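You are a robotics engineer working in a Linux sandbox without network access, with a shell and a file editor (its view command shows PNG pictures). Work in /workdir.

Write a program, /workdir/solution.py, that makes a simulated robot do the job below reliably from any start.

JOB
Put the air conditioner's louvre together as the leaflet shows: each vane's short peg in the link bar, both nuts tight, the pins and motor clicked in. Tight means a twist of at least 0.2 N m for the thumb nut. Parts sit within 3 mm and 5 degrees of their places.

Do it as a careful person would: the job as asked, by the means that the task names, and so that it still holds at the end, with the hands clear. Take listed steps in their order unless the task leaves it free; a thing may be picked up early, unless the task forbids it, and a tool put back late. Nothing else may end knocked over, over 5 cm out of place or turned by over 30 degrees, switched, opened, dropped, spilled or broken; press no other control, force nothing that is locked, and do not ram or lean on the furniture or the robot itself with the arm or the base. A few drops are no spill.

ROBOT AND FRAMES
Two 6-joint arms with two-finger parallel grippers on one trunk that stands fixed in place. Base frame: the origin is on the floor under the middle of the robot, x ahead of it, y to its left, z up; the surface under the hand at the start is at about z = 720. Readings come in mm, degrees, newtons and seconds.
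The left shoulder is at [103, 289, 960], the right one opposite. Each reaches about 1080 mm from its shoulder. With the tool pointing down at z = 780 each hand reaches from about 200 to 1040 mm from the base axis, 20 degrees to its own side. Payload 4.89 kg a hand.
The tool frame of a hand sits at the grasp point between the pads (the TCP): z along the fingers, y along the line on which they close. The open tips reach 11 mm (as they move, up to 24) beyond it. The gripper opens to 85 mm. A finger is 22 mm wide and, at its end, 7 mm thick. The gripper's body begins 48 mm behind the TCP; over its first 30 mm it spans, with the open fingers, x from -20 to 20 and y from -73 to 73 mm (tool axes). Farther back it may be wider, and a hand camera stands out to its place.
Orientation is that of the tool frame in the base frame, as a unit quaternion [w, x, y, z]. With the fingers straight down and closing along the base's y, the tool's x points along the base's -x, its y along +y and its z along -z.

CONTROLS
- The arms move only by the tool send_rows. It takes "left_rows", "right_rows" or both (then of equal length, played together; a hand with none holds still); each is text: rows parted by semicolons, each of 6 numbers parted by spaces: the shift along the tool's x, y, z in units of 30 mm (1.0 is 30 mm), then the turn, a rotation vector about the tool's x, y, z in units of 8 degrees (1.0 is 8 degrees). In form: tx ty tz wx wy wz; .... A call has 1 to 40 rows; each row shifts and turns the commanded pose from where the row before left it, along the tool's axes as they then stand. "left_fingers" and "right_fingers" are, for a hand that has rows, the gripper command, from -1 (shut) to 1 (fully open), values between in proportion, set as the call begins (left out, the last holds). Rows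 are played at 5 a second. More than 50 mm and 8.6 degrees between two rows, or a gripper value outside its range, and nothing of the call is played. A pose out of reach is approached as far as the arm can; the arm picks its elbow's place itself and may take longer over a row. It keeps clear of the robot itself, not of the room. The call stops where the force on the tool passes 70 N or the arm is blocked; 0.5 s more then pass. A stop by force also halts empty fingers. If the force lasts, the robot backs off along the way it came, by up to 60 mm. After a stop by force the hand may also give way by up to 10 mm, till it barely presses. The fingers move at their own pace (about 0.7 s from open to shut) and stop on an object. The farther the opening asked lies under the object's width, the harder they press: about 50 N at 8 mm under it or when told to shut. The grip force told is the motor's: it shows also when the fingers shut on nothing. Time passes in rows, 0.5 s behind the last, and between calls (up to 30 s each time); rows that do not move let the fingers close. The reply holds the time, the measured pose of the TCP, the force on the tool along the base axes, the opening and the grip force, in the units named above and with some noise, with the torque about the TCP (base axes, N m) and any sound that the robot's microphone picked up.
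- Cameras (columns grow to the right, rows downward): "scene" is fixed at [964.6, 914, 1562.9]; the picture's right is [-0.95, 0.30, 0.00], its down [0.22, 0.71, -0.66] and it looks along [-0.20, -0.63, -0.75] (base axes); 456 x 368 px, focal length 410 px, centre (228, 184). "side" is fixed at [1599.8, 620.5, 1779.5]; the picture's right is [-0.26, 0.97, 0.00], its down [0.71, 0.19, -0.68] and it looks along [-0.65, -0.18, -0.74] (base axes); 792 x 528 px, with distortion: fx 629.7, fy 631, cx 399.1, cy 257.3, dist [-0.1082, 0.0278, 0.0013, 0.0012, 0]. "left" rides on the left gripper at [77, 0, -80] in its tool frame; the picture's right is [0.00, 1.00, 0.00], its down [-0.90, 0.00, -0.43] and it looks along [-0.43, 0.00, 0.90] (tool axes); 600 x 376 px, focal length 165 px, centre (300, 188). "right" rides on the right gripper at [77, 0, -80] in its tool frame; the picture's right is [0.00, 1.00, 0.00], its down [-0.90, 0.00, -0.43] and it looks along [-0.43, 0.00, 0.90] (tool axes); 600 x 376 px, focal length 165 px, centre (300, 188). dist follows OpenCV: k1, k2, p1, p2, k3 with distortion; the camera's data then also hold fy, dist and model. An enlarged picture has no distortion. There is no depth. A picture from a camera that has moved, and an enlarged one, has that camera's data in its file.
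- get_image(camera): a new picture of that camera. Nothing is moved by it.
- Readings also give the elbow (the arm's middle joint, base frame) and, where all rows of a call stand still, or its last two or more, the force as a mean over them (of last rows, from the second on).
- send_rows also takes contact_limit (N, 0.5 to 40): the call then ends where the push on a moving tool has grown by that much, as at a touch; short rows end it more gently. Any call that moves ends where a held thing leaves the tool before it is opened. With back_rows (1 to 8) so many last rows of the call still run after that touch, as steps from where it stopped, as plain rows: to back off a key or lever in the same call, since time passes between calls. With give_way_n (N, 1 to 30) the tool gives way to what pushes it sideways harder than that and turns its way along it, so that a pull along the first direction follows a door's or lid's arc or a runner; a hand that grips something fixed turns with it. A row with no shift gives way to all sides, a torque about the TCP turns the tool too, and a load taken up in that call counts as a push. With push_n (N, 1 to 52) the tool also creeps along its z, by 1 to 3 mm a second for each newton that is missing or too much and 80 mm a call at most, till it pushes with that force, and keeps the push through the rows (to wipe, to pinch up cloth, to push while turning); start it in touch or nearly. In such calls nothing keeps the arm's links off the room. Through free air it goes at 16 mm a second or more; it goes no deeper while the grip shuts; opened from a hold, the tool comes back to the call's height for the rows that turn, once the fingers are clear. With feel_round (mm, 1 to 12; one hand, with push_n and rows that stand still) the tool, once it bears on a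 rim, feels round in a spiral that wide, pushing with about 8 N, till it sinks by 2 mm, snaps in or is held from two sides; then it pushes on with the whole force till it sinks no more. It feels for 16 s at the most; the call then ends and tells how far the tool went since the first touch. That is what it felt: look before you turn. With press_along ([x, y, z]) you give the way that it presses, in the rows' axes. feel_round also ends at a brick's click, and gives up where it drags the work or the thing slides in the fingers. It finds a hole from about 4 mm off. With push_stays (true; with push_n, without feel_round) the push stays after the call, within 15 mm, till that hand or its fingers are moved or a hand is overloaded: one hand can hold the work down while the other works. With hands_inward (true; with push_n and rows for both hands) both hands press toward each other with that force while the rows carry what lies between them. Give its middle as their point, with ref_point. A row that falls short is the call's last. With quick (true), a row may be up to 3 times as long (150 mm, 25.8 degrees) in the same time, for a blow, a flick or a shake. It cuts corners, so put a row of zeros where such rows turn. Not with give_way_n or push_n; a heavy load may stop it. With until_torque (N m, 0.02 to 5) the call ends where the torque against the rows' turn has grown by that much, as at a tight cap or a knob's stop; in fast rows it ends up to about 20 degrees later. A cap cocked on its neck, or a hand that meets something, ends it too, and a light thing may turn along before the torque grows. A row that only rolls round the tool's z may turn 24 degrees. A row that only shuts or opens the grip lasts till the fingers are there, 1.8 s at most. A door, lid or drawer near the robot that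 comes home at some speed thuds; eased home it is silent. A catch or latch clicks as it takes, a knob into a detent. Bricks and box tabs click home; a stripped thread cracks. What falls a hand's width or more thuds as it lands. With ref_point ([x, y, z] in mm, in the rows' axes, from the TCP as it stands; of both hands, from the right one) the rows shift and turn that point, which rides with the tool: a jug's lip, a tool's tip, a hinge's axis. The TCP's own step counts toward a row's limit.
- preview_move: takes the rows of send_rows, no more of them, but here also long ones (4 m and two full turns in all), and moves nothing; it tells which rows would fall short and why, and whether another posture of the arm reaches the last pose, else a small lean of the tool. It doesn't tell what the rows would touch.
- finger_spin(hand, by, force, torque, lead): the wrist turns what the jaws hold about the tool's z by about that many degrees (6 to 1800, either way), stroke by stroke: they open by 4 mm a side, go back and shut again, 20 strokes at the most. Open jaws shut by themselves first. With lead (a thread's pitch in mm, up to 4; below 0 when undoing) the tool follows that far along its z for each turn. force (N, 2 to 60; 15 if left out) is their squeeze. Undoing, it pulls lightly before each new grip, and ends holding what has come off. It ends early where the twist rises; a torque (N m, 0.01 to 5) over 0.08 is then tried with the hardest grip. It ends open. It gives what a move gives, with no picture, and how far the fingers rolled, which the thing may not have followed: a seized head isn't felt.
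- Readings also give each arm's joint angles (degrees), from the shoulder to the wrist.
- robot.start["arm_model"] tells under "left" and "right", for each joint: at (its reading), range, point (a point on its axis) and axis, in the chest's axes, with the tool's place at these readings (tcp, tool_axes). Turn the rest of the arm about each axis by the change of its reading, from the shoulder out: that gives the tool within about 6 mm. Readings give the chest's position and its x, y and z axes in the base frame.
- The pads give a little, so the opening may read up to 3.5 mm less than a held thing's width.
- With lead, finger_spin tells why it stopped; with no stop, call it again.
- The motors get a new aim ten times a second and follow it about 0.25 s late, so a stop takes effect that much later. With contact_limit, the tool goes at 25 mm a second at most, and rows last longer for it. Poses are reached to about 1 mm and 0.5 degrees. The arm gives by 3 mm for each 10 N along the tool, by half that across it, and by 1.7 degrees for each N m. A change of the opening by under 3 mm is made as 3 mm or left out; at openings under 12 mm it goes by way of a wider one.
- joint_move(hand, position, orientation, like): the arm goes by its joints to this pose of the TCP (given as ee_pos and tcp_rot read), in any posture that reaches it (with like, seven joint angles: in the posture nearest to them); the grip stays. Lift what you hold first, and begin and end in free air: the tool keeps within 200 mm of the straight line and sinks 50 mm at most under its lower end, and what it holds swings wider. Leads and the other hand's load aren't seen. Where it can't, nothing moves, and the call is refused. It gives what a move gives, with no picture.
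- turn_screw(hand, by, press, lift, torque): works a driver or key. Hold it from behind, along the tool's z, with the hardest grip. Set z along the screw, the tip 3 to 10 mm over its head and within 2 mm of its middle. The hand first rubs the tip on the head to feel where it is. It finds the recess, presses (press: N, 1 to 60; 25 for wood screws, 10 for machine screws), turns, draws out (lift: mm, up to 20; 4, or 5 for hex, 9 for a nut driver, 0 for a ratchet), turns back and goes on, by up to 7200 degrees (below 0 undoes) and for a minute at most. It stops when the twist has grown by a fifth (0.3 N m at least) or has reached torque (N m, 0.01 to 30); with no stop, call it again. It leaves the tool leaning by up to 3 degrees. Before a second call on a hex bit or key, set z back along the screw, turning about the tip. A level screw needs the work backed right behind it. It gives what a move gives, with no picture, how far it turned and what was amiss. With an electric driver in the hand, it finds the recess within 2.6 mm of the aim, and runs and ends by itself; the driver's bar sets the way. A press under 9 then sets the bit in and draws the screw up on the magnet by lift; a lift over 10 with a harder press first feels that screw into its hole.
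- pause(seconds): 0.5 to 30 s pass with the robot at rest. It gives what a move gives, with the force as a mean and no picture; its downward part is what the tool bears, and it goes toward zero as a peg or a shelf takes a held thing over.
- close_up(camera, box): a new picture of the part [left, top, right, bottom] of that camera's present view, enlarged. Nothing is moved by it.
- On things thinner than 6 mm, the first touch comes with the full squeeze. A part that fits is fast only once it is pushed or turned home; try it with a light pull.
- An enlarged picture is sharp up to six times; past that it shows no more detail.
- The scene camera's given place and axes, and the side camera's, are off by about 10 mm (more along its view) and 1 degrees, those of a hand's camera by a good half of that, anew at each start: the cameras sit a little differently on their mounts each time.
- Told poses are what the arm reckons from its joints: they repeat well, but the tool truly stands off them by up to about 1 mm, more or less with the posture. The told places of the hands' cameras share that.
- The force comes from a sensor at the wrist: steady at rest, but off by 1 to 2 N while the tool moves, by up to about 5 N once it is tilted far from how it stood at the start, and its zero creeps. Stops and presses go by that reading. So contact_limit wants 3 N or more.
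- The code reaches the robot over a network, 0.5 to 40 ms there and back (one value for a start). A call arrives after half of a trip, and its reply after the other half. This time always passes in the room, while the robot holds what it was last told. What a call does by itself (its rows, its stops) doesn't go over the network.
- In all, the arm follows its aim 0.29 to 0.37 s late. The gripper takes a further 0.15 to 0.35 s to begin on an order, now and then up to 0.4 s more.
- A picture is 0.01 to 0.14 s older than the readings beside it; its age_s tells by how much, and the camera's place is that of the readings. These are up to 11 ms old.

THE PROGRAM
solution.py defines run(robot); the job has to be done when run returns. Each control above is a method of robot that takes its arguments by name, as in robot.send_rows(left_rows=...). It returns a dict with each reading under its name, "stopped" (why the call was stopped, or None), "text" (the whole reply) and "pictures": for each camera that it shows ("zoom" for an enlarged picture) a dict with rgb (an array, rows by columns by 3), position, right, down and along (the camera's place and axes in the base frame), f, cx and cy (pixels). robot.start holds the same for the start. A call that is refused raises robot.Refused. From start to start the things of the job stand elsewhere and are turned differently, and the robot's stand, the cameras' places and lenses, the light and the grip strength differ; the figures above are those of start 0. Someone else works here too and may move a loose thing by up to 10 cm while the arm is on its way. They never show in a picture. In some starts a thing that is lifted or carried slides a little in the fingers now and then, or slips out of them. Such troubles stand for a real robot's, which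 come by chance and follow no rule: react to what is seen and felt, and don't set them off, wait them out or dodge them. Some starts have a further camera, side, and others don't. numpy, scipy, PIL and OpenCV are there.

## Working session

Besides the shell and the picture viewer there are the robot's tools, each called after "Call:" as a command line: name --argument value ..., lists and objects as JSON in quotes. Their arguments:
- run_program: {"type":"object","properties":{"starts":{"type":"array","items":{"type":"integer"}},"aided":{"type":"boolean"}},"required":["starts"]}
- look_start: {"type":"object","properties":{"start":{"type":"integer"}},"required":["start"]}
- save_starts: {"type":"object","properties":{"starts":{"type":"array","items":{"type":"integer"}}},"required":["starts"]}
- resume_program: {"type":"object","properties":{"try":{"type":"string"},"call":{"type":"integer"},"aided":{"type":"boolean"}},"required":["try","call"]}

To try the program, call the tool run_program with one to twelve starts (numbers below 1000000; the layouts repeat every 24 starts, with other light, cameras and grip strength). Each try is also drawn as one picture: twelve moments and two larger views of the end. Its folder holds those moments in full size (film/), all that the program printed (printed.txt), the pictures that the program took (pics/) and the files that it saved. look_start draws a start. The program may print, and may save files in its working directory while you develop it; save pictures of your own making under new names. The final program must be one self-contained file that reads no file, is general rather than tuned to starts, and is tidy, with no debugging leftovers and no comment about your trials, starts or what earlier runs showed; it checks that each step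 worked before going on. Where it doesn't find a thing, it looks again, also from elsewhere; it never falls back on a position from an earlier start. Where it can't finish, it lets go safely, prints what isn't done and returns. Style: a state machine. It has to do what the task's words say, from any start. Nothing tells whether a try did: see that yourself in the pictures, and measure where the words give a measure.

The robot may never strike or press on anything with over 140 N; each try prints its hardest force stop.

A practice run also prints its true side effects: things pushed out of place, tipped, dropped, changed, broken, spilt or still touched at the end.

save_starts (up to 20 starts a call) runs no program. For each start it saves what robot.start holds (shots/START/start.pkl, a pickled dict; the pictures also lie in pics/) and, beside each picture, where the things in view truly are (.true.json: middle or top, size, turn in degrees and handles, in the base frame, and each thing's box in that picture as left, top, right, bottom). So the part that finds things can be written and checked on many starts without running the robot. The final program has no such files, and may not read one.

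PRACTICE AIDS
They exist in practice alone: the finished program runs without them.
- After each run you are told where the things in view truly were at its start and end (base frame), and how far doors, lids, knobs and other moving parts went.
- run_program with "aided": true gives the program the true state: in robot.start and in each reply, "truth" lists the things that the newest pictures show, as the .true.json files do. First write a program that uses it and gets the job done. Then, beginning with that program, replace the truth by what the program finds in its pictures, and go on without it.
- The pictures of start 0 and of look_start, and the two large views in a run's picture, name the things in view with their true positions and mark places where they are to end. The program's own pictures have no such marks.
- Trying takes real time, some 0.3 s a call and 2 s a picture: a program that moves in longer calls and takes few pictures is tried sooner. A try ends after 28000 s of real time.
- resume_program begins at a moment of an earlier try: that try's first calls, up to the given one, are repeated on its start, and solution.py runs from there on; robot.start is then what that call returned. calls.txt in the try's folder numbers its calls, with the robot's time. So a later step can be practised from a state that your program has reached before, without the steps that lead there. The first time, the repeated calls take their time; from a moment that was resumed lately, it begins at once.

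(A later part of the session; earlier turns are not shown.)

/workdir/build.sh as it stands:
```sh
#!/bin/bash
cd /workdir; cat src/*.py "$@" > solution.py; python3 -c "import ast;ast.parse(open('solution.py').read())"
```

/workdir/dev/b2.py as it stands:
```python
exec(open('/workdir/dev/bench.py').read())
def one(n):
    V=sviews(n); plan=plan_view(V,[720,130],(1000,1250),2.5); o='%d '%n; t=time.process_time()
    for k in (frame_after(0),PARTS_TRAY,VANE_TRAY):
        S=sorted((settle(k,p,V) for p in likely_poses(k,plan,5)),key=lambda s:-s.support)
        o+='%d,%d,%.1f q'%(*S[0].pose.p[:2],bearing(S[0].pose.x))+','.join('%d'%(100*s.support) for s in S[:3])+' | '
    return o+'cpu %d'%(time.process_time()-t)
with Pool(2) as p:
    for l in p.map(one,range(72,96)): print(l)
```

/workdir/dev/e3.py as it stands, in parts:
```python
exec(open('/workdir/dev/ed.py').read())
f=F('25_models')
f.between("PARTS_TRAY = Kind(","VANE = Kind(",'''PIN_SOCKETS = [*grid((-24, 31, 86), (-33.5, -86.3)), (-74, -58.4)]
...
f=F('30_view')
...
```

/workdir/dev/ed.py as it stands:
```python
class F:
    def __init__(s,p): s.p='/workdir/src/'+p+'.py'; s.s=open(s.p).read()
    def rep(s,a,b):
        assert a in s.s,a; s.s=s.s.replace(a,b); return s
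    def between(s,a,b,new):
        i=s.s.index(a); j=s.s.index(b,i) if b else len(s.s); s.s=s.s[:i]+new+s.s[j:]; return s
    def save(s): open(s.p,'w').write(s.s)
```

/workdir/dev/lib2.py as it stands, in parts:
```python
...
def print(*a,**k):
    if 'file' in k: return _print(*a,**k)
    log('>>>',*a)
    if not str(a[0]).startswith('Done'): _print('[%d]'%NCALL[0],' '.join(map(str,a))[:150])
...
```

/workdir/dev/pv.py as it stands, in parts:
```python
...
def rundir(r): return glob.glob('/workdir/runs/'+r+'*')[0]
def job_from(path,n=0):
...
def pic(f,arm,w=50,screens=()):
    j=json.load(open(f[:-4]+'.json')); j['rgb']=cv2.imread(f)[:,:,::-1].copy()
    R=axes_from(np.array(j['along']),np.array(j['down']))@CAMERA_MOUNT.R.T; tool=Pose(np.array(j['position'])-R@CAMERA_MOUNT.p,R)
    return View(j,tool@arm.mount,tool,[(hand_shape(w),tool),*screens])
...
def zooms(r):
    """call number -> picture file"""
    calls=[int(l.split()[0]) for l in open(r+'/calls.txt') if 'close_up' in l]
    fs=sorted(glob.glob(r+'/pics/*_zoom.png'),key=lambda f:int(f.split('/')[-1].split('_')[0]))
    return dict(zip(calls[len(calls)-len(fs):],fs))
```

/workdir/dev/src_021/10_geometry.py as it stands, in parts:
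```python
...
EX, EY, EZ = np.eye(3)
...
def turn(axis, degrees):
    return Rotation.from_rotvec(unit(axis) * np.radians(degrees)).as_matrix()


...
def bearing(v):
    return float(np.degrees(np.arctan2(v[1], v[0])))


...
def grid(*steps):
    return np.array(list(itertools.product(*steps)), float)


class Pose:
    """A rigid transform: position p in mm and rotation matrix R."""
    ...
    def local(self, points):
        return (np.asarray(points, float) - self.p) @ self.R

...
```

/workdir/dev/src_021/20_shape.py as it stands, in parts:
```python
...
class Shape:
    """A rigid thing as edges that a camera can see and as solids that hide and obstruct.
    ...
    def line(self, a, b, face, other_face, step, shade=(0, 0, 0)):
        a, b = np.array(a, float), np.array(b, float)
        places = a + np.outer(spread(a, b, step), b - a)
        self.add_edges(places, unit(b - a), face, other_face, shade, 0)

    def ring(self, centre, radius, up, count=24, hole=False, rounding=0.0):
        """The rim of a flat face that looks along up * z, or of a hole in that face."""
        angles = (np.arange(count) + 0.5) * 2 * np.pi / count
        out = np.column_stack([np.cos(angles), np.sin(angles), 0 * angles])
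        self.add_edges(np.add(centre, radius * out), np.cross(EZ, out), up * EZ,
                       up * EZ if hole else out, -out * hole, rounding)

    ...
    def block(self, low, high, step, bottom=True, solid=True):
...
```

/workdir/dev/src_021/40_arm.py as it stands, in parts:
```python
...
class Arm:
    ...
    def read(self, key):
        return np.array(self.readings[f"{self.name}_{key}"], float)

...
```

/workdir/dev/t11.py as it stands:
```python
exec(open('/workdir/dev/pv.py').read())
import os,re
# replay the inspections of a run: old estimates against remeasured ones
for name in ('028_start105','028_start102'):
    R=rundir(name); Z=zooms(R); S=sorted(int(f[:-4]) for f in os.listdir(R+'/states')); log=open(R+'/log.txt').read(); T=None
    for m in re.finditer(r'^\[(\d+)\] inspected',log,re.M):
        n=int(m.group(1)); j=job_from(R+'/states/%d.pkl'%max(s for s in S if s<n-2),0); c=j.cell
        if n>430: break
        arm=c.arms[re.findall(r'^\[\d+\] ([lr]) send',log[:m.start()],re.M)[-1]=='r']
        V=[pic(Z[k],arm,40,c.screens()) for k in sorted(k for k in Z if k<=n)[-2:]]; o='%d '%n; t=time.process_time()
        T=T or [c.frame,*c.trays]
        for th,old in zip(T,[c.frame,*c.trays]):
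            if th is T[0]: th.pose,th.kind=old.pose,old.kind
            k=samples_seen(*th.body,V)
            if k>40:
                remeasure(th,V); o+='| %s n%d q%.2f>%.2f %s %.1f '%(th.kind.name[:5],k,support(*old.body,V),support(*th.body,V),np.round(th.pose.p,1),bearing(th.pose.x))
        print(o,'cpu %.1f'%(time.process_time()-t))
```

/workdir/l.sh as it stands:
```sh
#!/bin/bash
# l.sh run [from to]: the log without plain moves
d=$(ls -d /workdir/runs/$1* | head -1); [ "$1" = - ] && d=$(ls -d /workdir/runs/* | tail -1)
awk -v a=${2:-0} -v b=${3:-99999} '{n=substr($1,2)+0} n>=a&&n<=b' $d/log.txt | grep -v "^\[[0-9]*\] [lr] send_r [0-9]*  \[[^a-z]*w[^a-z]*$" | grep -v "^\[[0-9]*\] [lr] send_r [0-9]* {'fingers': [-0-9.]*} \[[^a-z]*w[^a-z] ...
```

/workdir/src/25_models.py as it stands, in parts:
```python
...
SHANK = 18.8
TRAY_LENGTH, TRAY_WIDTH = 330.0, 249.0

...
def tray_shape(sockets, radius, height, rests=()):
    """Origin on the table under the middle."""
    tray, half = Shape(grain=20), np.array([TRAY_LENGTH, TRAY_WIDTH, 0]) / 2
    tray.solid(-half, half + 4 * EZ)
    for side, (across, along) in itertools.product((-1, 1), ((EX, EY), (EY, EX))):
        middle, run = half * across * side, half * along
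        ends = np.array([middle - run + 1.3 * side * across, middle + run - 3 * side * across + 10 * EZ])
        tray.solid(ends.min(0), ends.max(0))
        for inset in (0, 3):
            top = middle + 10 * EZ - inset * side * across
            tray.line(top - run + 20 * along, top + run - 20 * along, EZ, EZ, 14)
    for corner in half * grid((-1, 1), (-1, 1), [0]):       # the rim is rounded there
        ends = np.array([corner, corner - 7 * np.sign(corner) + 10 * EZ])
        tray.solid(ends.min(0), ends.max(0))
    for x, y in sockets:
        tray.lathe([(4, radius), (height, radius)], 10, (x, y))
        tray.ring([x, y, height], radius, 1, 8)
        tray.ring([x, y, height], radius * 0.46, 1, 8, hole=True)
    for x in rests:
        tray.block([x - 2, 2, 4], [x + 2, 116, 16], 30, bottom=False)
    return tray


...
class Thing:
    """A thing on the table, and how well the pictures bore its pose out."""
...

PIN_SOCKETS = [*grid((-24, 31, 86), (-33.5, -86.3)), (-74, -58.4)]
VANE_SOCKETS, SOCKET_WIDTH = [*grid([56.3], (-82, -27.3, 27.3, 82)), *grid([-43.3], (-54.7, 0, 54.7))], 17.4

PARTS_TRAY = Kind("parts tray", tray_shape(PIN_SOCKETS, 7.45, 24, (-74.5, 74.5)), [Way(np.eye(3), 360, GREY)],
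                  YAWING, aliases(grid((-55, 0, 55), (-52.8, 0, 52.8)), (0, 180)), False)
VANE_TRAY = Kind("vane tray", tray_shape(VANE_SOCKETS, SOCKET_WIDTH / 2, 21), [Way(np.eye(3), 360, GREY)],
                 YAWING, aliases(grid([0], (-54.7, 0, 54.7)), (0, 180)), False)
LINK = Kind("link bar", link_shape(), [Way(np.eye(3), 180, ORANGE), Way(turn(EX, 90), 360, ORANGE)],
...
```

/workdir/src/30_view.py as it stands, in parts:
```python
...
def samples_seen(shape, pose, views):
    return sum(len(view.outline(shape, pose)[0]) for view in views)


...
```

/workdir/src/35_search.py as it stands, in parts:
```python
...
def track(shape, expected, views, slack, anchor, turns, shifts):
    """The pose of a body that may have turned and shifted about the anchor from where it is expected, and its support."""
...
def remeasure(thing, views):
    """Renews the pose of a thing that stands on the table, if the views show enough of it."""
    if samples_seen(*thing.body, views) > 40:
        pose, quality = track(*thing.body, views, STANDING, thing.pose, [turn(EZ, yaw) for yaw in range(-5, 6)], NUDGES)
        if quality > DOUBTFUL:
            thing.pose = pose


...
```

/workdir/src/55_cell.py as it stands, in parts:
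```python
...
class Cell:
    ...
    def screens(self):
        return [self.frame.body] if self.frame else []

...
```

View /workdir/v/a.png

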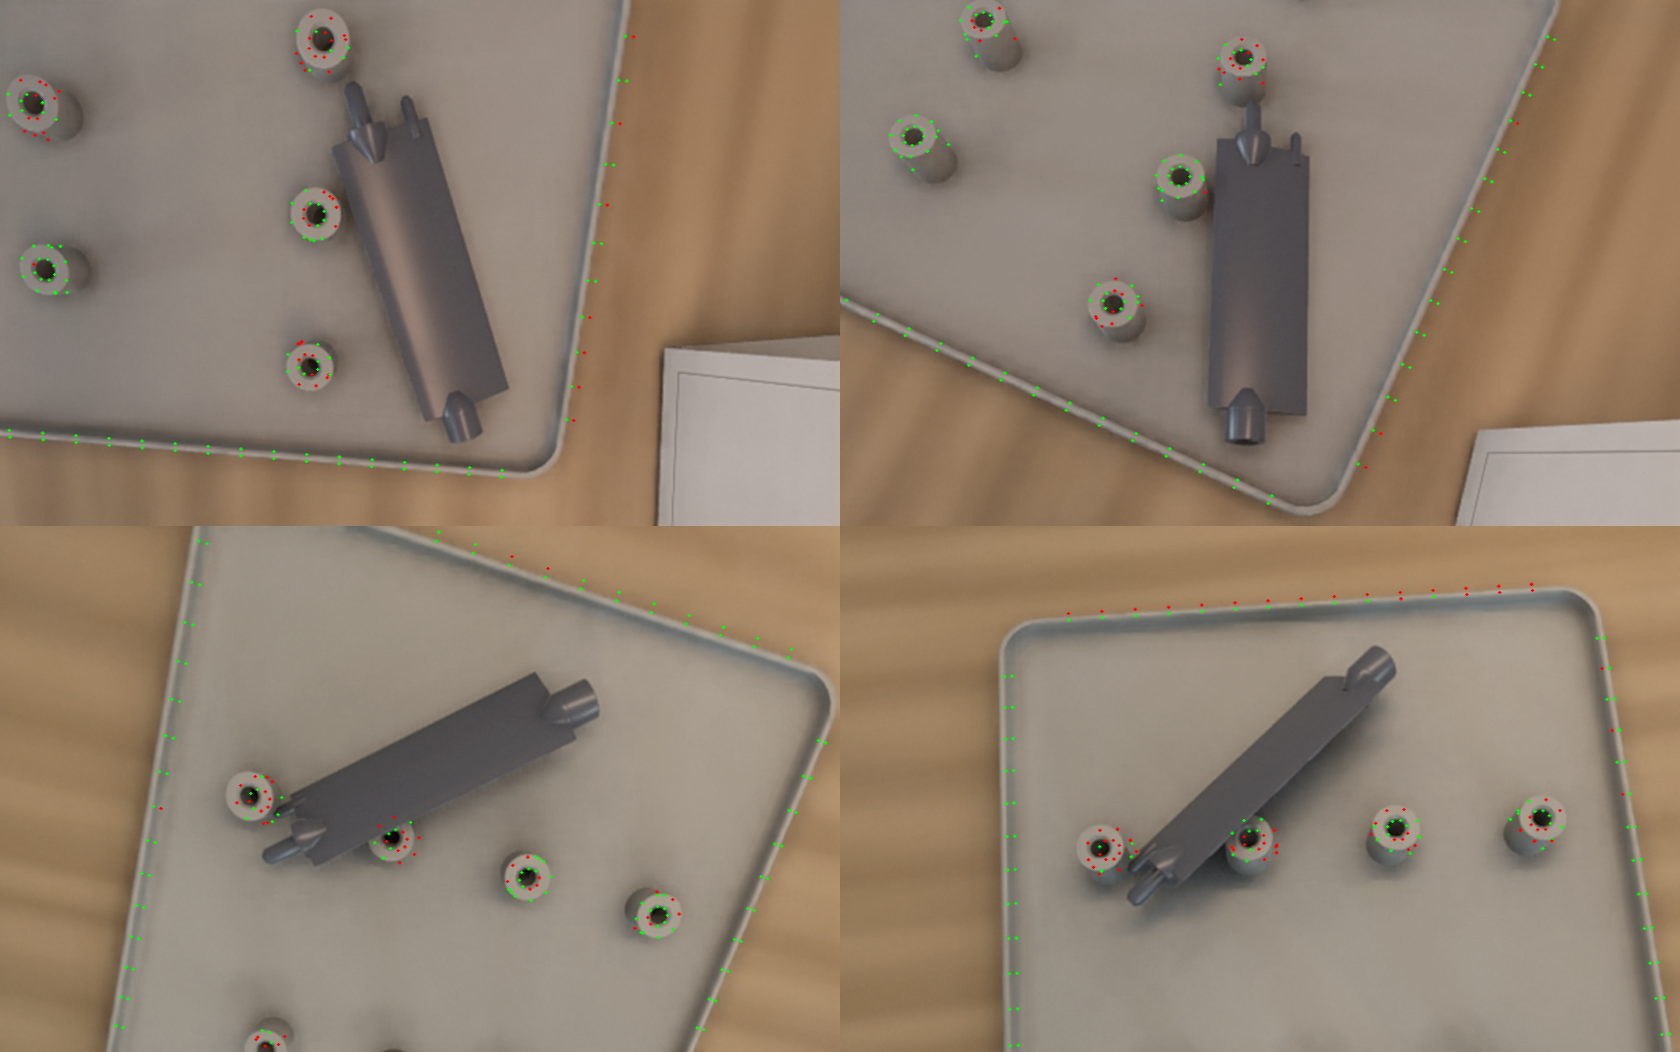

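```bash
cd /workdir; cat > dev/t13.py <<'EOF'
exec(open('/workdir/dev/pv.py').read())
import os,re
sock=Shape(); sock.ring([0,0,0],8.7,1,24); sock.ring([0,0,0],4,1,12,hole=True)
def rimline(n):
    s=Shape()
    for i in (0,3): s.line([-i,-n,0],[-i,n,0],EZ,EZ,5)
    return s
for name in ('028_start100','028_start102','028_start103','028_start105'):
    R=rundir(name); Z=zooms(R); S=sorted(int(f[:-4]) for f in os.listdir(R+'/states')); log=open(R+'/log.txt').read(); V=[]
    for m in re.finditer(r'^\[(\d+)\] inspected \[([^\]]*)\] vane',log,re.M):
        n=int(m.group(1))
        if n>320: break
        j=job_from(R+'/states/%d.pkl'%max(s for s in S if s<n-2),0); c=j.cell
        if not V: T=c.trays[1].pose
        V+=[pic(Z[k],c.arms[0],40,c.screens()+[p.body for p in c.parts]) for k in sorted(k for k in Z if k<=n)[-2:]]
    V=V[-8:]; th=Thing(VANE_TRAY,T); remeasure(th,V); T=th.pose; print(name,len(V))
    for s in VANE_SOCKETS:
        P=T@Pose([*s,21]); k=samples_seen(sock,P,V)
        if k>60:
            P,q=track(sock,P,V,(3,3,3,.01,.01,.01),P,[np.eye(3)],grid(np.arange(-5,5.1,.5),np.arange(-5,5.1,.5),range(-4,5))); print('  ',np.round(s,1),T.local(P.p).round(1),'q%.2f n%d'%(q,k))
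    for yaw,h,n in ((0,165,100),(180,165,100),(90,124.5,140),(270,124.5,140)):
        L=rimline(n); P=T@Pose(R=turn(EZ,yaw))@Pose([h,0,10]); k=samples_seen(L,P,V)
        if k>40:
            P,q=track(L,P,V,(3,.01,3,.01,.01,1),P,[np.eye(3)],grid(np.arange(-8,8.1,.5),[0],range(-3,4))); print('   rim',yaw,T.local(P.p).round(1),'%.1f q%.2f n%d'%((bearing(P.x@T.R)-yaw+180)%360-180,q,k))
EOF
python3 dev/t13.py
```

```text
028_start100 8
   [ 56.3 -82. ] [ 56.8 -85.1  21. ] q0.95 n216
   [ 56.3 -27.3] [ 56.8 -29.2  21.4] q0.98 n72
   [56.3 27.3] [56.7 26.9 21. ] q0.99 n216
   [56.3 82. ] [56.8 83.  20.7] q0.99 n126
   [-43.3 -54.7] [-43.3 -57.1  21.1] q0.96 n144
   [-43.3   0. ] [-43.3  -1.1  21. ] q0.96 n170
   [-43.3  54.7] [-43.3  54.9  21. ] q0.94 n144
   rim 0 [162.3  -0.   10.2] 0.1 q0.91 n205
   rim 180 [-169.2    0.     9. ] -0.2 q0.87 n122
   rim 90 [ -0.  124.2  10.1] -0.0 q0.94 n273
   rim 270 [   0.  -126.5   10.4] 0.0 q0.97 n491
028_start102 8
   [ 56.3 -82. ] [ 56.6 -85.3  21.8] q0.93 n169
   [ 56.3 -27.3] [ 56.6 -29.3  22. ] q0.92 n252
   [56.3 82. ] [56.8 82.7 22.1] q0.93 n252
   [-43.3 -54.7] [-43.4 -57.5  21.6] q0.94 n144
   [-43.3   0. ] [-43.4  -1.3  21.5] q0.95 n164
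   [-43.3  54.7] [-43.2  54.7  21.7] q0.93 n191
   rim 0 [162.2   0.   11.6] -0.1 q0.96 n298
   rim 90 [  0.  124.1  10.9] 0.0 q0.96 n475
   rim 270 [  -0.  -126.8    9.9] -0.0 q0.97 n268
028_start103 8
   [ 56.3 -82. ] [ 56.7 -83.5  20.7] q0.95 n200
   [ 56.3 -27.3] [ 56.9 -27.4  20.5] q0.99 n177
   [56.3 27.3] [56.9 28.6 20.6] q0.98 n122
   [56.3 82. ] [56.8 84.5 20.7] q0.94 n144
   [-43.3 -54.7] [-43.2 -55.5  20.7] q0.98 n216
   [-43.3   0. ] [-43.2   0.4  21. ] q0.99 n288
   [-43.3  54.7] [-43.2  56.4  21. ] q0.98 n284
   rim 180 [-168.6    0.    11.4] -0.1 q0.95 n130
   rim 90 [ -0.  125.9   9.7] 0.1 q0.84 n242
   rim 270 [   0.  -125.3    9. ] 0.0 q0.84 n479
028_start105 8
   [ 56.3 -82. ] [ 56.6 -83.1  21.8] q0.95 n118
   [ 56.3 -27.3] [ 56.6 -27.   21.5] q0.95 n216
   [56.3 27.3] [56.6 28.9 21.3] q0.92 n190
   [56.3 82. ] [57.  84.9 21.4] q0.93 n103
   [-43.3 -54.7] [-43.5 -54.9  21.5] q0.96 n216
   [-43.3   0. ] [-43.3   1.2  21.3] q0.96 n234
   [-43.3  54.7] [-43.2  57.4  21.3] q0.95 n144
   rim 0 [161.2  -0.   11.7] 0.1 q0.95 n251
   rim 180 [-168.5    0.    10.4] -0.1 q0.85 n207
   rim 90 [  0.  126.6  10.2] -0.0 q0.97 n149
   rim 270 [   0.  -124.3   11. ] -0.1 q0.96 n477
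```

```bash
cd /workdir; sed -e 's/\\\] vane/\\] (pin|nut|motor)/; s/if n>320: break/pass/; s/c.trays\[1\]/c.trays[0]/; s/VANE_TRAY/PARTS_TRAY/; s/VANE_SOCKETS/PIN_SOCKETS/; s/\[\*s,21\]/[*s,24]/; s/8\.7,1,24/7.45,1,24/; s/\[0,0,0\],4,1,12/[0,0,0],3.4,1,12/' -e "s/V+=\[pic(Z\[k\],c.arms\[0\]/arm=c.arms[re.findall(r'^\\\\[\\\\d+\\\\] ([lr]) send',log[:m.start()],re.M)[-1]=='r']; V+=[pic(Z[k],arm/" -e 's/V=V\[-8:\]/V=V[-14:]/' dev/t13.py > dev/t14.py; python3 dev/t14.py
```

```text
028_start100 14
   [-24.  -33.5] [-24.2 -33.9  24.9] q0.96 n432
   [-24.  -86.3] [-24.1 -86.9  24.7] q0.98 n360
   [ 31.  -33.5] [ 30.8 -33.7  24.9] q0.96 n396
   [ 31.  -86.3] [ 30.9 -86.6  24.6] q0.99 n360
   [ 86.  -33.5] [ 86.  -33.1  24.4] q0.97 n179
   [ 86.  -86.3] [ 86.1 -86.4  24.5] q0.98 n152
   [-74.  -58.4] [-74.2 -59.1  25. ] q0.96 n329
   rim 90 [ -0.  126.1  11.1] 0.0 q0.88 n430
   rim 270 [  -0.  -123.8    9.9] 0.2 q0.99 n838
028_start102 14
   [-24.  -33.5] [-24.4 -33.5  24.6] q0.91 n154
   [-24.  -86.3] [-24.4 -86.8  25.2] q0.91 n181
   [ 31.  -33.5] [ 29.7 -33.5  23.7] q0.96 n144
   [ 31.  -86.3] [ 29.9 -86.4  23.8] q0.98 n144
   [ 86.  -33.5] [ 84.7 -33.3  23.7] q0.98 n144
   [ 86.  -86.3] [ 84.8 -86.2  23.6] q0.98 n144
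   [-74.  -58.4] [-74.1 -58.7  24.1] q0.96 n332
   rim 0 [164.6  -0.   12. ] 0.1 q0.70 n200
   rim 180 [-164.7    0.    10.2] 0.2 q0.95 n702
   rim 270 [  -0.  -123.8   10.4] 0.2 q0.99 n639
028_start103 14
   [-24.  -33.5] [-24.1 -33.4  24.1] q0.97 n304
   [-24.  -86.3] [-24.1 -86.5  24. ] q0.97 n288
   [ 31.  -33.5] [ 30.8 -33.3  24.1] q0.96 n234
   [ 31.  -86.3] [ 30.8 -86.3  24. ] q0.96 n223
   [ 86.  -33.5] [ 85.8 -33.3  24.1] q0.90 n172
   [ 86.  -86.3] [ 85.7 -86.2  24.2] q0.99 n116
   [-74.  -58.4] [-74.  -58.5  24.5] q0.98 n373
   rim 0 [165.8  -0.   10.9] -0.0 q0.96 n170
   rim 180 [-163.5    0.    10.6] 0.0 q0.63 n565
   rim 90 [ -0.  126.9  10.7] 0.1 q0.84 n202
   rim 270 [  -0.  -123.7   11.2] 0.3 q0.81 n637
028_start105 14
   [-24.  -33.5] [-23.9 -33.4  24. ] q0.68 n504
   [-24.  -86.3] [-24.  -86.3  23.9] q0.80 n430
   [ 31.  -33.5] [ 31.1 -33.5  24.1] q0.74 n308
   [ 31.  -86.3] [ 31.  -86.4  23.8] q0.86 n360
   [ 86.  -33.5] [ 86.2 -33.7  23.5] q0.67 n159
   [ 86.  -86.3] [ 86.1 -86.7  23.8] q0.69 n178
   [-74.  -58.4] [-74.  -58.3  24. ] q0.69 n456
   rim 0 [167.   -0.    8.8] -0.1 q0.94 n134
   rim 180 [-165.5    0.    11.6] -0.2 q0.84 n265
   rim 90 [  0.  125.5   9.5] -0.2 q0.87 n307
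   rim 270 [   0.  -123.9   12. ] -0.1 q0.84 n977
```

```bash
cd /workdir; cat > /tmp/e.py <<'EOF'
exec(open('/workdir/dev/ed.py').read())
F('25_models').rep('330.0, 249.0','330.0, 250.0').rep('grid((-24, 31, 86), (-33.5, -86.3)), (-74, -58.4)]','grid((-24.7, 30.3, 85.3), (-34.8, -87.8)), (-74.7, -59.8)]').rep('[*grid([56.3], (-82, -27.3, 27.3, 82)), *grid([-43.3], (-54.7, 0, 54.7))]','[*grid([60], (-84, -28, 28, 84)), *grid([-40], (-56, 0, 56))]').rep('(-74.5, 74.5)','(-75, 74)').rep('(-52.8, 0, 52.8)','(-53, 0, 53)').rep('grid([0], (-54.7, 0, 54.7))','grid([0], (-56, 0, 56))').rep('tray.block([x - 2, 2, 4], [x + 2, 116, 16]','tray.block([x - 2, 1, 4], [x + 2, 115, 16]').save()
EOF
python3 /tmp/e.py; ./build.sh; python3 dev/t11.py | cut -c1-150 | sed -n '1,8p;16,24p;34,40p'; python3 dev/b2.py; W=160 ./l.sh 028_start105 695 730 | head -40
```

```text
28 | parts n488 q0.77>0.77 [507.   35.2 720. ] -45.0  cpu 0.4
50 | frame n115 q0.72>0.87 [735.8 244.1 743.6] -76.5 | vane  n165 q0.37>0.69 [962.7 481.9 720. ] -48.4  cpu 0.5
96 | frame n207 q0.94>0.94 [737.  244.3 743.5] -76.0 | vane  n111 q0.55>0.92 [962.8 482.3 720. ] -48.4  cpu 0.5
140 | vane  n301 q0.35>0.89 [963.4 482.  720. ] -48.3  cpu 0.3
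184 | vane  n278 q0.40>0.90 [963.2 482.1 720. ] -48.4  cpu 0.3
228 | vane  n322 q0.41>0.93 [963.  481.5 720. ] -48.4  cpu 0.3
272 | vane  n217 q0.38>0.85 [963.2 482.2 720. ] -48.6  cpu 0.3
316 | vane  n306 q0.21>0.95 [962.8 481.9 720. ] -48.5  cpu 0.3
29 | frame n98 q0.99>0.99 [725.8 146.6 744. ] 106.3 | parts n533 q0.86>0.86 [508.9 -34.8 720. ] -45.0  cpu 0.5
52 | vane  n80 q0.45>0.84 [946. 412. 720.] -49.4  cpu 0.2
86 | vane  n209 q0.46>0.71 [946.6 412.3 720. ] -49.1  cpu 0.3
120 | vane  n172 q0.45>0.71 [946.7 412.3 720. ] -49.1  cpu 0.3
156 | vane  n318 q0.30>0.83 [946.5 411.9 720. ] -49.5  cpu 0.3
200 | vane  n255 q0.33>0.70 [946.7 411.4 720. ] -49.4  cpu 0.3
246 | vane  n326 q0.37>0.69 [946.7 412.  720. ] -49.4  cpu 0.3
290 | vane  n340 q0.52>0.72 [946.9 411.9 720. ] -49.5  cpu 0.3
294 | vane  n189 q0.44>0.81 [946.7 411.5 720. ] -49.3  cpu 0.3
335 | parts n204 q0.47>0.83 [509.1 -34.6 720. ] -45.0  cpu 0.3
340 | frame n72 q0.95>0.97 [727.  145.8 744.1] 106.3 | parts n149 q0.46>0.76 [510.1 -35.  720. ] -44.9  cpu 0.6
344 | parts n123 q0.48>0.77 [510.6 -35.1 720. ] -44.8  cpu 0.3
349 | parts n272 q0.42>0.91 [509.  -34.8 720. ] -45.0  cpu 0.3
353 | parts n361 q0.37>0.93 [508.8 -34.8 720. ] -44.9  cpu 0.3
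357 | parts n207 q0.39>0.95 [508.8 -34.8 720. ] -45.0  cpu 0.3
362 | vane  n315 q0.26>0.70 [946.6 412.  720. ] -49.4  cpu 0.3
72 766,242,144.7 q90,87,87 | 507,-33,-45.0 q80,80,30 | 946,409,-43.1 q81,36,33 | cpu 8
73 763,238,-42.8 q85,85,85 | 508,-34,-45.0 q73,73,73 | 961,413,-45.8 q81,81,48 | cpu 7
74 695,153,-66.4 q94,94,92 | 508,-35,-45.0 q78,77,77 | 940,393,-45.6 q72,72,49 | cpu 8
75 771,103,122.2 q87,87,86 | 579,-105,-44.9 q74,32,30 | 1015,318,-43.7 q81,80,80 | cpu 7
76 750,213,-9.2 q85,85,85 | 509,-35,-45.1 q78,77,20 | 955,410,-45.0 q76,76,76 | cpu 7
77 620,2,90.9 q93,91,25 | 634,-314,0.1 q84,84,83 | 626,320,-1.9 q81,50,50 | cpu 8
78 726,146,106.2 q91,91,91 | 508,-35,-45.1 q81,81,43 | 945,411,-49.4 q80,80,80 | cpu 8
79 782,203,108.8 q84,83,82 | 509,-29,-46.2 q81,40,40 | 954,409,-45.1 q83,82,34 | cpu 7
80 836,143,161.3 q95,95,95 | 579,-106,-45.0 q87,49,25 | 1040,351,-38.3 q83,34,30 | cpu 6
81 737,246,-76.1 q86,86,86 | 508,35,-45.1 q78,35,19 | 964,483,-48.6 q75,75,75 | cpu 8
82 785,202,140.6 q94,91,91 | 508,-35,-44.9 q80,80,36 | 945,412,-51.7 q82,82,38 | cpu 7
83 715,212,-80.4 q95,95,95 | 507,-34,-45.0 q82,46,26 | 953,410,-44.9 q79,78,78 | cpu 6
84 770,234,142.1 q90,90,89 | 520,-20,-46.9 q81,81,81 | 953,411,-45.0 q78,78,34 | cpu 6
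85 716,179,136.6 q91,90,90 | 508,-35,-45.0 q86,41,29 | 944,423,-45.4 q76,76,52 | cpu 7
86 693,238,-105.0 q96,95,95 | 508,-35,-45.0 q79,79,42 | 949,408,-48.2 q85,85,85 | cpu 8
87 744,211,142.2 q90,90,90 | 522,-11,-37.4 q86,86,44 | 967,428,-36.3 q79,79,49 | cpu 8
88 733,179,56.7 q94,94,94 | 509,-35,-45.0 q84,84,84 | 941,415,-41.9 q78,78,78 | cpu 7
89 722,177,-51.1 q94,94,94 | 508,-34,-45.0 q82,82,32 | 961,413,-37.6 q84,84,84 | cpu 6
90 799,106,118.0 q96,92,92 | 572,-98,-45.1 q81,41,40 | 1016,325,-47.2 q78,77,77 | cpu 8
91 677,228,-48.6 q94,94,93 | 508,16,-45.3 q81,80,37 | 954,481,-45.0 q80,80,48 | cpu 8
92 723,178,-165.6 q94,94,94 | 508,-35,-45.1 q84,44,20 | 954,410,-45.0 q83,83,34 | cpu 5
93 734,197,106.1 q92,92,92 | 507,-34,-45.0 q82,81,81 | 954,410,-44.9 q79,34,25 | cpu 7
94 723,165,-72.6 q86,85,84 | 507,-35,-44.9 q84,84,43 | 953,409,-45.0 q81,80,80 | cpu 6
95 686,199,142.0 q93,93,93 | 518,-31,-47.2 q84,84,30 | 943,404,-48.4 q84,84,41 | cpu 8
[697] fit pick_up pin q0.98 d [-0.3 -0.52 0.17] [1.49 -2.05 1.1 ]
[699] r send_r 10 {cl: 4.0} [309.2 101.7 748.3] w9.9 F [-2.4 1.8 0.8] 
[701] r send_r 5 {cl: 20} [309.1 101.3 768.5] w5.6 F [-2.1 1.8 -0.2] 
[703] == carry step 14 t1789 right grip1 slant 87 tips [2.2 -0.5 -12.7]
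[704] r send_r 12 [458.3 44. 805.4] w0.0 F [-0.6 -0.9 -1.1] STOP row 9 the held thing left the tool; the commanded pose is now the meas 
[704] >>> Setback: the right arm did not arrive: stopped in row 9 the held thing left the tool; the commanded pose is now the measured one
[704] == recover step 14 t1792 right grip1 slant 87 tips [2.2 -0.5 -12.7]
[704] == survey step 14 t1792
[721] survey frame [736.25 246.03 743.77] -76.1 frame 736,246,809/0 q58; tray 505,33,729/0 q78; tray 925,477,728/0 q71; pin 419,-98,726/88 q98; pin 527,-10,731/
[721] == plan step 14 t1816
[721] == choose step 14 t1816
[726] inspected [419.23 -98.62 726.98] pin 421,-97,727/90 q94
[726] pick right grip1 slant 89 tips [6. 0.2 -12.8] lean 0 open 19 cost 22 [421.13 -97.17 727.99] cpu 2.4
[726] == take step 14 t1854
[728] fit pick_up pin q0.98 d [0.72 -0.32 0.14] [-0.18 -0.4 -0.05]
[730] r send_r 10 {cl: 4.0} [415.8 -95.1 747.3] w18.8 F [-1.2 0.3 0.5] 
```

```bash
cd /workdir; awk 'length>120{print FILENAME":"FNR": "length}' src/*.py | wc -l; awk 'length>120{print FILENAME":"FNR": "$0}' src/*.py; cat src/00_header.py; ./build.sh dev/lib2.py
```

```text
16
src/25_models.py:19:     for end, axis, wall in ((1, 0, -116), (0, 0, 116), (1, 1, CHANNEL - 7), (0, 1, CHANNEL + 7), (1, 2, -CHANNEL_DEPTH)):
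src/25_models.py:209:     """The frame with the parts of so many steps in it. The link and the vanes have play, so their edges are left out."""
src/35_search.py:135:     reaches = np.array([1.5, 1.2, 1, 0.8, 0.6, 0.5, 0.4]) * (1 + min(kind.shape.bounds[1], 100 if kind.loose else 200) / 70)
src/35_search.py:148:     """The pose of a body that may have turned and shifted about the anchor from where it is expected, and its support."""
src/45_grasps.py:58:     """Where the tool can stand when it is slant degrees off the grip's axis: its axes, and places and costs, best first."""
src/45_grasps.py:77:     points = np.vstack([grid(along, [width / 2], [shut], [0]), grid(along, [side + PAD_THICKNESS], [open_, open_ - 6], [0]),
src/45_grasps.py:156:             gaps.append(gap_to_shapes(placed(hand_balls(opening), moving.pose.shifted(-back * moving.pose.z)), body, 10))
src/60_plans.py:150:     spots = np.vstack([balls[:, :2], *((ball[:2] + ring * (ball[3] + margin * share)) for ball in balls for share in (0.4, 1))])
src/60_plans.py:151:     layers = [np.column_stack([spots, np.tile([TABLE + height, radius], (len(spots), 1))]) for height, radius in ((8, 3), (18, 6))]
src/60_plans.py:173:         stances.append((load[:, 2].mean() - bottom + abs(pitch) / 20, tool.shifted(-np.r_[load[:, :2].mean(0), bottom])))
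src/60_plans.py:222:                for arm, pose, lean in riding_poses(cell, thing) for cost, shift in moves if np.linalg.norm(shift) > 2.5 * step]
src/60_plans.py:234:                    for arm in cell.arms for grasp in standard_grasps(kind)) for kind, place in LEAFLET[cell.steps_done:])
src/60_plans.py:263:             if gap_to_shapes(balls + [*shift, 0], bodies) < needed or np.abs((slid + shift) @ tray.pose.R).max() > OVERHANG:
src/60_plans.py:289:     bodies = [(shape, pose) for shape, pose in cell.assembly() if shape is not VANE.shape or np.linalg.norm(pose.p - origin) > 1]
src/65_skills.py:62:         pose, quality = track(kind.shape, target, [view], IN_FRAME, target, [np.eye(3)], np.outer(np.arange(0, 11, 0.5), EZ))
src/65_skills.py:264:         eye, marks = cell.frame.pose.local(tool(CAMERA_MOUNT.p)), cell.frame.pose.local(seat.p + np.array([8 * EZ, offset]))
"""Puts the air conditioner's louvre together as its leaflet shows.

Every part is found and measured by fitting its edge model to pictures of the hand cameras.
A part that lies on its side is passed from hand to hand until the fitting hand holds it upright.
Lengths are in mm, angles in degrees and forces in N unless a name says otherwise.
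"""

import functools
import itertools

import cv2
import numpy as np
from scipy.sparse.csgraph import dijkstra
from scipy.spatial.transform import Rotation

TABLE = 720.0                           # height of the table top
FAINT_EDGE, CLEAR_EDGE = 0.008, 0.04    # relative change of brightness over a pixel
DIRECTIONS = 12                         # edge directions told apart in a coarse search
ROW_SHIFT, ROW_TURN = 45.0, 8.0         # the longest row that is sent
TOUCH = 4.0                             # the push that counts as a touch


class Setback(Exception):
    """A step did not work as planned, so the robot has to look again."""
```

Call:
run_program --starts '[106,107,109,110]'

```text
start 106: the program ran to its end; ended at 2716 s after 1050 calls; force stops 1, the hardest at 70 N; side effects: none; picture: runs/029_start106/film.png
truly, at the start (base frame, mm): louvre frame middle [786.0, 202.0, 805.0], turned 140.0 degrees; link bar middle [523.0, -21.0, 748.0], turned -45.0 degrees; louvre vane middle [941.0, 495.0, 730.0], turned 130.0 degrees; louvre vane middle [1033.0, 277.0, 734.0], turned -53.0 degrees; louvre vane middle [891.0, 375.0, 733.0], turned -72.0 degrees; louvre vane middle [858.0, 466.0, 730.0], turned 147.0 degrees; louvre vane middle [763.0, 434.0, 734.0], turned -142.0 degrees; louvre vane middle [816.0, 365.0, 734.0], turned 31.0 degrees; louvre vane middle [966.0, 562.0, 734.0], turned 39.0 degrees; top rail middle [569.0, 25.0, 741.0], turned -45.0 degrees; thumb nut middle [379.0, 27.0, 734.0], turned 77.0 degrees; thumb nut middle [350.0, -67.0, 732.0], turned -128.0 degrees; pivot pin middle [468.0, 185.0, 727.0], turned 144.0 degrees; pivot pin middle [421.0, -145.0, 727.0], turned -168.0 degrees; pivot pin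 middle [513.0, -115.0, 731.0], turned 168.0 degrees; pivot pin middle [431.0, -22.0, 731.0], turned 1.0 degrees
truly, at the end (base frame, mm): louvre frame middle [769.0, 209.0, 805.0], turned 139.0 degrees; link bar middle [758.0, 195.0, 748.0], turned 139.0 degrees; louvre vane middle [741.0, 227.0, 797.0], turned 140.0 degrees; louvre vane middle [715.0, 250.0, 797.0], turned 140.0 degrees; louvre vane middle [818.0, 161.0, 797.0], turned 140.0 degrees; louvre vane middle [766.0, 205.0, 797.0], turned 140.0 degrees; louvre vane middle [844.0, 139.0, 797.0], turned 139.0 degrees; louvre vane middle [792.0, 183.0, 797.0], turned 140.0 degrees; louvre vane middle [689.0, 272.0, 797.0], turned 139.0 degrees; top rail middle [769.0, 208.0, 873.0], turned -41.0 degrees; thumb nut middle [666.0, 298.0, 888.0], turned 86.0 degrees; thumb nut middle [873.0, 119.0, 888.0], turned 134.0 degrees; pivot pin middle [718.0, 253.0, 874.0], turned -74.0 degrees; pivot pin middle [821.0, 164.0, 874.0], turned 128.0 degrees; pivot pin middle [846.0, 141.0, 874.0], turned 151.0 degrees; pivot pin middle [744.0, 231.0, 874.0], turned 131.0 degrees
[98] Setback: the left arm did not arrive: stopped in row 30 (left hand): the held thing left the tool; the commanded pose is now the measured one
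[104] Setback: the vane is not seen in its place
[325] Setback: the left arm did not arrive: stopped in row 25 (left hand): the held thing left the tool; the commanded pose is now the measured one
[331] Setback: the vane is not seen in its place
[747] Setback: the left arm did not arrive: stopped in row 18 (left hand): the held thing left the tool; the commanded pose is now the measured one
[752] Setback: the pin is not seen in its place
[945] Setback: the pin did not come up
[1049] swings 0.1 1.1 0.1 0.7 1.8 -0.4 0.5
[1050] The louvre is together.

start 107: the program ran to its end; ended at 2361 s after 956 calls; force stops 0; side effects: none; picture: runs/029_start107/film.png
truly, at the start (base frame, mm): louvre frame middle [717.0, 212.0, 805.0], turned -80.0 degrees; link bar middle [523.0, -21.0, 748.0], turned -45.0 degrees; louvre vane middle [827.0, 324.0, 733.0], turned 20.0 degrees; louvre vane middle [945.0, 428.0, 737.0], turned -175.0 degrees; louvre vane middle [987.0, 509.0, 732.0], turned 67.0 degrees; louvre vane middle [909.0, 288.0, 738.0], turned -175.0 degrees; louvre vane middle [870.0, 301.0, 733.0], turned 45.0 degrees; louvre vane middle [863.0, 488.0, 733.0], turned 60.0 degrees; louvre vane middle [788.0, 469.0, 734.0], turned -45.0 degrees; top rail middle [569.0, 25.0, 741.0], turned -45.0 degrees; thumb nut middle [352.0, 57.0, 731.0], turned 64.0 degrees; thumb nut middle [513.0, 152.0, 732.0], turned -135.0 degrees; pivot pin middle [349.0, -36.0, 733.0], turned 35.0 degrees; pivot pin middle [554.0, -100.0, 731.0], turned 20.0 degrees; pivot pin middle [446.0, 3.0, 731.0], turned 75.0 degrees; pivot pin middle [415.0, -92.0, 731.0], turned 45.0 degrees
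truly, at the end (base frame, mm): louvre frame middle [717.0, 212.0, 805.0], turned -81.0 degrees; link bar middle [734.0, 216.0, 748.0], turned 99.0 degrees; louvre vane middle [715.0, 247.0, 797.0], turned -79.0 degrees; louvre vane middle [732.0, 146.0, 797.0], turned -80.0 degrees; louvre vane middle [737.0, 113.0, 797.0], turned -80.0 degrees; louvre vane middle [726.0, 180.0, 797.0], turned -80.0 degrees; louvre vane middle [721.0, 214.0, 797.0], turned -80.0 degrees; louvre vane middle [704.0, 314.0, 797.0], turned -80.0 degrees; louvre vane middle [710.0, 281.0, 797.0], turned -80.0 degrees; top rail middle [716.0, 213.0, 873.0], turned -81.0 degrees; thumb nut middle [695.0, 348.0, 888.0], turned 22.0 degrees; thumb nut middle [738.0, 77.0, 888.0], turned -99.0 degrees; pivot pin middle [705.0, 280.0, 874.0], turned 90.0 degrees; pivot pin middle [722.0, 180.0, 874.0], turned 126.0 degrees; pivot pin middle [711.0, 247.0, 874.0], turned 111.0 degrees; pivot pin middle [700.0, 314.0, 875.0], turned 114.0 degrees
[242] Setback: the vane did not come up
[342] Setback: the fingers did not get hold of the vane
[893] swings 4.6 4.6 5.4 8.3 4.5 5.6 0.4
[955] swings 1.1 1.3 0.6 0.5 0.8 0.7 0.3
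[956] The louvre is together.

start 109: the program ran to its end; ended at 2313 s after 960 calls; force stops 1, the hardest at 70 N; side effects: none; picture: runs/029_start109/film.png
truly, at the start (base frame, mm): louvre frame middle [716.0, 180.0, 805.0], turned 136.0 degrees; link bar middle [467.0, -151.0, 740.0], turned -48.0 degrees; louvre vane middle [1004.0, 515.0, 733.0], turned 45.0 degrees; louvre vane middle [975.0, 335.0, 741.0], turned 112.0 degrees; louvre vane middle [930.0, 352.0, 739.0], turned 29.0 degrees; louvre vane middle [790.0, 421.0, 733.0], turned -135.0 degrees; louvre vane middle [822.0, 346.0, 729.0], turned 48.0 degrees; louvre vane middle [836.0, 463.0, 730.0], turned -88.0 degrees; louvre vane middle [908.0, 530.0, 730.0], turned 102.0 degrees; top rail middle [569.0, 25.0, 741.0], turned -45.0 degrees; thumb nut middle [343.0, 47.0, 732.0], turned 144.0 degrees; thumb nut middle [366.0, -2.0, 734.0], turned 22.0 degrees; pivot pin middle [394.0, 52.0, 731.0], turned 12.0 degrees; pivot pin middle [588.0, 80.0, 727.0], turned 11.0 degrees; pivot pin middle [349.0, -43.0, 734.0], turned -32.0 degrees; pivot pin middle [414.0, 114.0, 727.0], turned -122.0 degrees
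truly, at the end (base frame, mm): louvre frame middle [717.0, 179.0, 805.0], turned 136.0 degrees; link bar middle [705.0, 166.0, 748.0], turned 136.0 degrees; louvre vane middle [640.0, 246.0, 797.0], turned 134.0 degrees; louvre vane middle [689.0, 199.0, 797.0], turned 136.0 degrees; louvre vane middle [665.0, 223.0, 797.0], turned 139.0 degrees; louvre vane middle [788.0, 105.0, 797.0], turned 138.0 degrees; louvre vane middle [738.0, 152.0, 797.0], turned 135.0 degrees; louvre vane middle [763.0, 129.0, 797.0], turned 135.0 degrees; louvre vane middle [714.0, 176.0, 797.0], turned 134.0 degrees; top rail middle [717.0, 178.0, 873.0], turned -44.0 degrees; thumb nut middle [618.0, 274.0, 888.0], turned 128.0 degrees; thumb nut middle [816.0, 85.0, 888.0], turned -112.0 degrees; pivot pin middle [791.0, 108.0, 875.0], turned 107.0 degrees; pivot pin middle [668.0, 225.0, 874.0], turned 170.0 degrees; pivot pin middle [742.0, 155.0, 874.0], turned 148.0 degrees; pivot pin middle [643.0, 249.0, 874.0], turned 37.0 degrees
[785] Setback: no pin is in sight
[945] swings 1.3 -2.9 -2.1 -2.8 -3.2 1.8 -1.0
[959] swings 1.4 -2.3 -2.2 -2.8 0.2 1.8 -0.5
[960] The louvre is together.

start 110: the program ran to its end; ended at 2101 s after 841 calls; force stops 0; side effects: none; picture: runs/029_start110/film.png
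truly, at the start (base frame, mm): louvre frame middle [693.0, 239.0, 805.0], turned -105.0 degrees; link bar middle [549.0, -51.0, 748.0], turned -48.0 degrees; louvre vane middle [1039.0, 455.0, 733.0], turned 41.0 degrees; louvre vane middle [917.0, 367.0, 730.0], turned 106.0 degrees; louvre vane middle [797.0, 361.0, 732.0], turned -138.0 degrees; louvre vane middle [872.0, 475.0, 730.0], turned -23.0 degrees; louvre vane middle [1091.0, 336.0, 733.0], turned -48.0 degrees; louvre vane middle [873.0, 312.0, 734.0], turned -139.0 degrees; louvre vane middle [988.0, 536.0, 734.0], turned 42.0 degrees; top rail middle [569.0, 25.0, 741.0], turned -45.0 degrees; thumb nut middle [442.0, 56.0, 734.0], turned -70.0 degrees; thumb nut middle [445.0, -22.0, 734.0], turned 127.0 degrees; pivot pin middle [402.0, -48.0, 731.0], turned 80.0 degrees; pivot pin middle [506.0, -81.0, 741.0], turned -45.0 degrees; pivot pin middle [347.0, 56.0, 727.0], turned 50.0 degrees; pivot pin middle [408.0, 121.0, 727.0], turned -92.0 degrees
truly, at the end (base frame, mm): louvre frame middle [693.0, 239.0, 805.0], turned -105.0 degrees; link bar middle [710.0, 234.0, 748.0], turned 75.0 degrees; louvre vane middle [679.0, 172.0, 797.0], turned -105.0 degrees; louvre vane middle [706.0, 270.0, 797.0], turned -106.0 degrees; louvre vane middle [714.0, 303.0, 797.0], turned -107.0 degrees; louvre vane middle [697.0, 238.0, 797.0], turned -105.0 degrees; louvre vane middle [671.0, 139.0, 797.0], turned -105.0 degrees; louvre vane middle [723.0, 336.0, 797.0], turned -105.0 degrees; louvre vane middle [688.0, 205.0, 797.0], turned -106.0 degrees; top rail middle [693.0, 239.0, 873.0], turned 75.0 degrees; thumb nut middle [728.0, 371.0, 888.0], turned -129.0 degrees; thumb nut middle [657.0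, 106.0, 888.0], turned -159.0 degrees; pivot pin middle [701.0, 272.0, 875.0], turned -92.0 degrees; pivot pin middle [684.0, 206.0, 874.0], turned -123.0 degrees; pivot pin middle [666.0, 141.0, 874.0], turned -73.0 degrees; pivot pin middle [710.0, 305.0, 874.0], turned -98.0 degrees
[247] Setback: the vane does not keep its place in the left hand
[326] Setback: the left arm did not arrive: stopped in row 4 (left hand): the held thing left the tool; the commanded pose is now the measured one
[840] swings -0.3 -1.4 0.7 0.4 -0.5 -1.0 -0.9
[841] The louvre is together.
```

```bash
cd /workdir; for s in 106 107 109 110; do echo "== $s $(grep -c snap runs/029_start$s/log.txt)"; grep -h "thud\|crack\|CRASH\|wall\|70 N\|passed\|blocked" runs/029_start$s/log.txt | cut -c1-230; done; grep -h STOP runs/029_start10[69]/log.txt | grep -v "changed by as much\|left the tool" | cut -c1-200 | head -20
```

```text
== 106 7
[98] l send_r 34  [793.4  71.3 986.4] w31.7 F [-0.5 -0.2  0.1] STOP row 30 (left hand): the held thing left the tool; the commanded pose is now the meas heard: thud, thud
[325] l send_r 33  [ 717.4  198.7 1045. ] w31.7 F [ 0.  -0.2  1.3] STOP row 25 (left hand): the held thing left the tool; the commanded pose is now the meas heard: thud, thud
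[747] l send_r 21  [772.8 158.2 950.5] w4.0 F [ 1.7 -0.9  1. ] STOP row 18 (left hand): the held thing left the tool; the commanded pose is now the meas heard: thud
[864] l send_r 6 {'push_n': 40} [744.4 231.  913.7] w0.0 F [ 0.5 -0.9  5.2] STOP row 3 (left hand): the force on the tool passed its limit at 70 N (the readings are  heard: snap
[1050] wall 4738 cpu 525
== 107 7
[956] wall 4085 cpu 434
== 109 7
[836] l send_r 12  [418.2 458.6 998.6] w10.0 F [ 0.3 -0.2  0.2]  heard: thud
[892] r send_r 6 {'push_n': 40} [644.  250.  913.5] w0.0 F [-0.7 -1.   1.5] STOP row 3 (right hand): the force on the tool passed its limit at 70 N (the readings are heard: snap
[960] wall 4280 cpu 374
== 110 7
[326] l send_r 24  [1007.8  315.7  898.2] w32.9 F [-1.1  1.4  0.6] STOP row 4 (left hand): the held thing left the tool; the commanded pose is now the measu heard: thud
[841] wall 4121 cpu 405
[566] l finger 1 {'hand': 'left', 'by': 1080, 'lead': 1.0, 'torque': 0.06, 'force': 15} [873.2 119.5 913.9] w38.7 F [ 1.8 -0.6  1.2] STOP t the wrist rose to the torque asked for fingers rolled: 199.0
[580] l finger 1 {'hand': 'left', 'by': 1080, 'lead': 1.0, 'torque': 0.06, 'force': 15} [872.8 119.8 913.6] w38.7 F [ 1.8 -0.8  0.3] STOP t the wrist rose to the torque asked for fingers rolled: 0.0 |
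[595] l finger 1 {'hand': 'left', 'by': 1080, 'lead': 1.0, 'torque': 0.06, 'force': 15} [872.8 119.8 913.5] w39.6 F [ 1.7 -0.5  0.6] STOP t the wrist rose to the torque asked for fingers rolled: 0.0 |
[628] l finger 1 {'hand': 'left', 'by': 1080, 'lead': 1.0, 'torque': 0.06, 'force': 15} [665.3 298.2 914.2] w38.5 F [2.3 0.3 1.1] STOP t the wrist rose to the torque asked for fingers rolled: 426.0 | 
[864] l send_r 6 {'push_n': 40} [744.4 231.  913.7] w0.0 F [ 0.5 -0.9  5.2] STOP row 3 (left hand): the force on the tool passed its limit at 70 N (the readings are  heard: snap
[413] l finger 1 {'hand': 'left', 'by': 1080, 'lead': 1.0, 'torque': 0.06, 'force': 15} [815.6  85.  914.6] w40.4 F [ 0.6 -0.1 -0.2] STOP t the wrist rose to the torque asked for fingers rolled: 226.0
[449] l finger 1 {'hand': 'left', 'by': 1080, 'lead': 1.0, 'torque': 0.06, 'force': 15} [617.4 274.4 913.1] w38.7 F [ 0.2  0.1 -0.9] STOP t the wrist rose to the torque asked for fingers rolled: 380.0
[892] r send_r 6 {'push_n': 40} [644.  250.  913.5] w0.0 F [-0.7 -1.   1.5] STOP row 3 (right hand): the force on the tool passed its limit at 70 N (the readings are heard: snap
```

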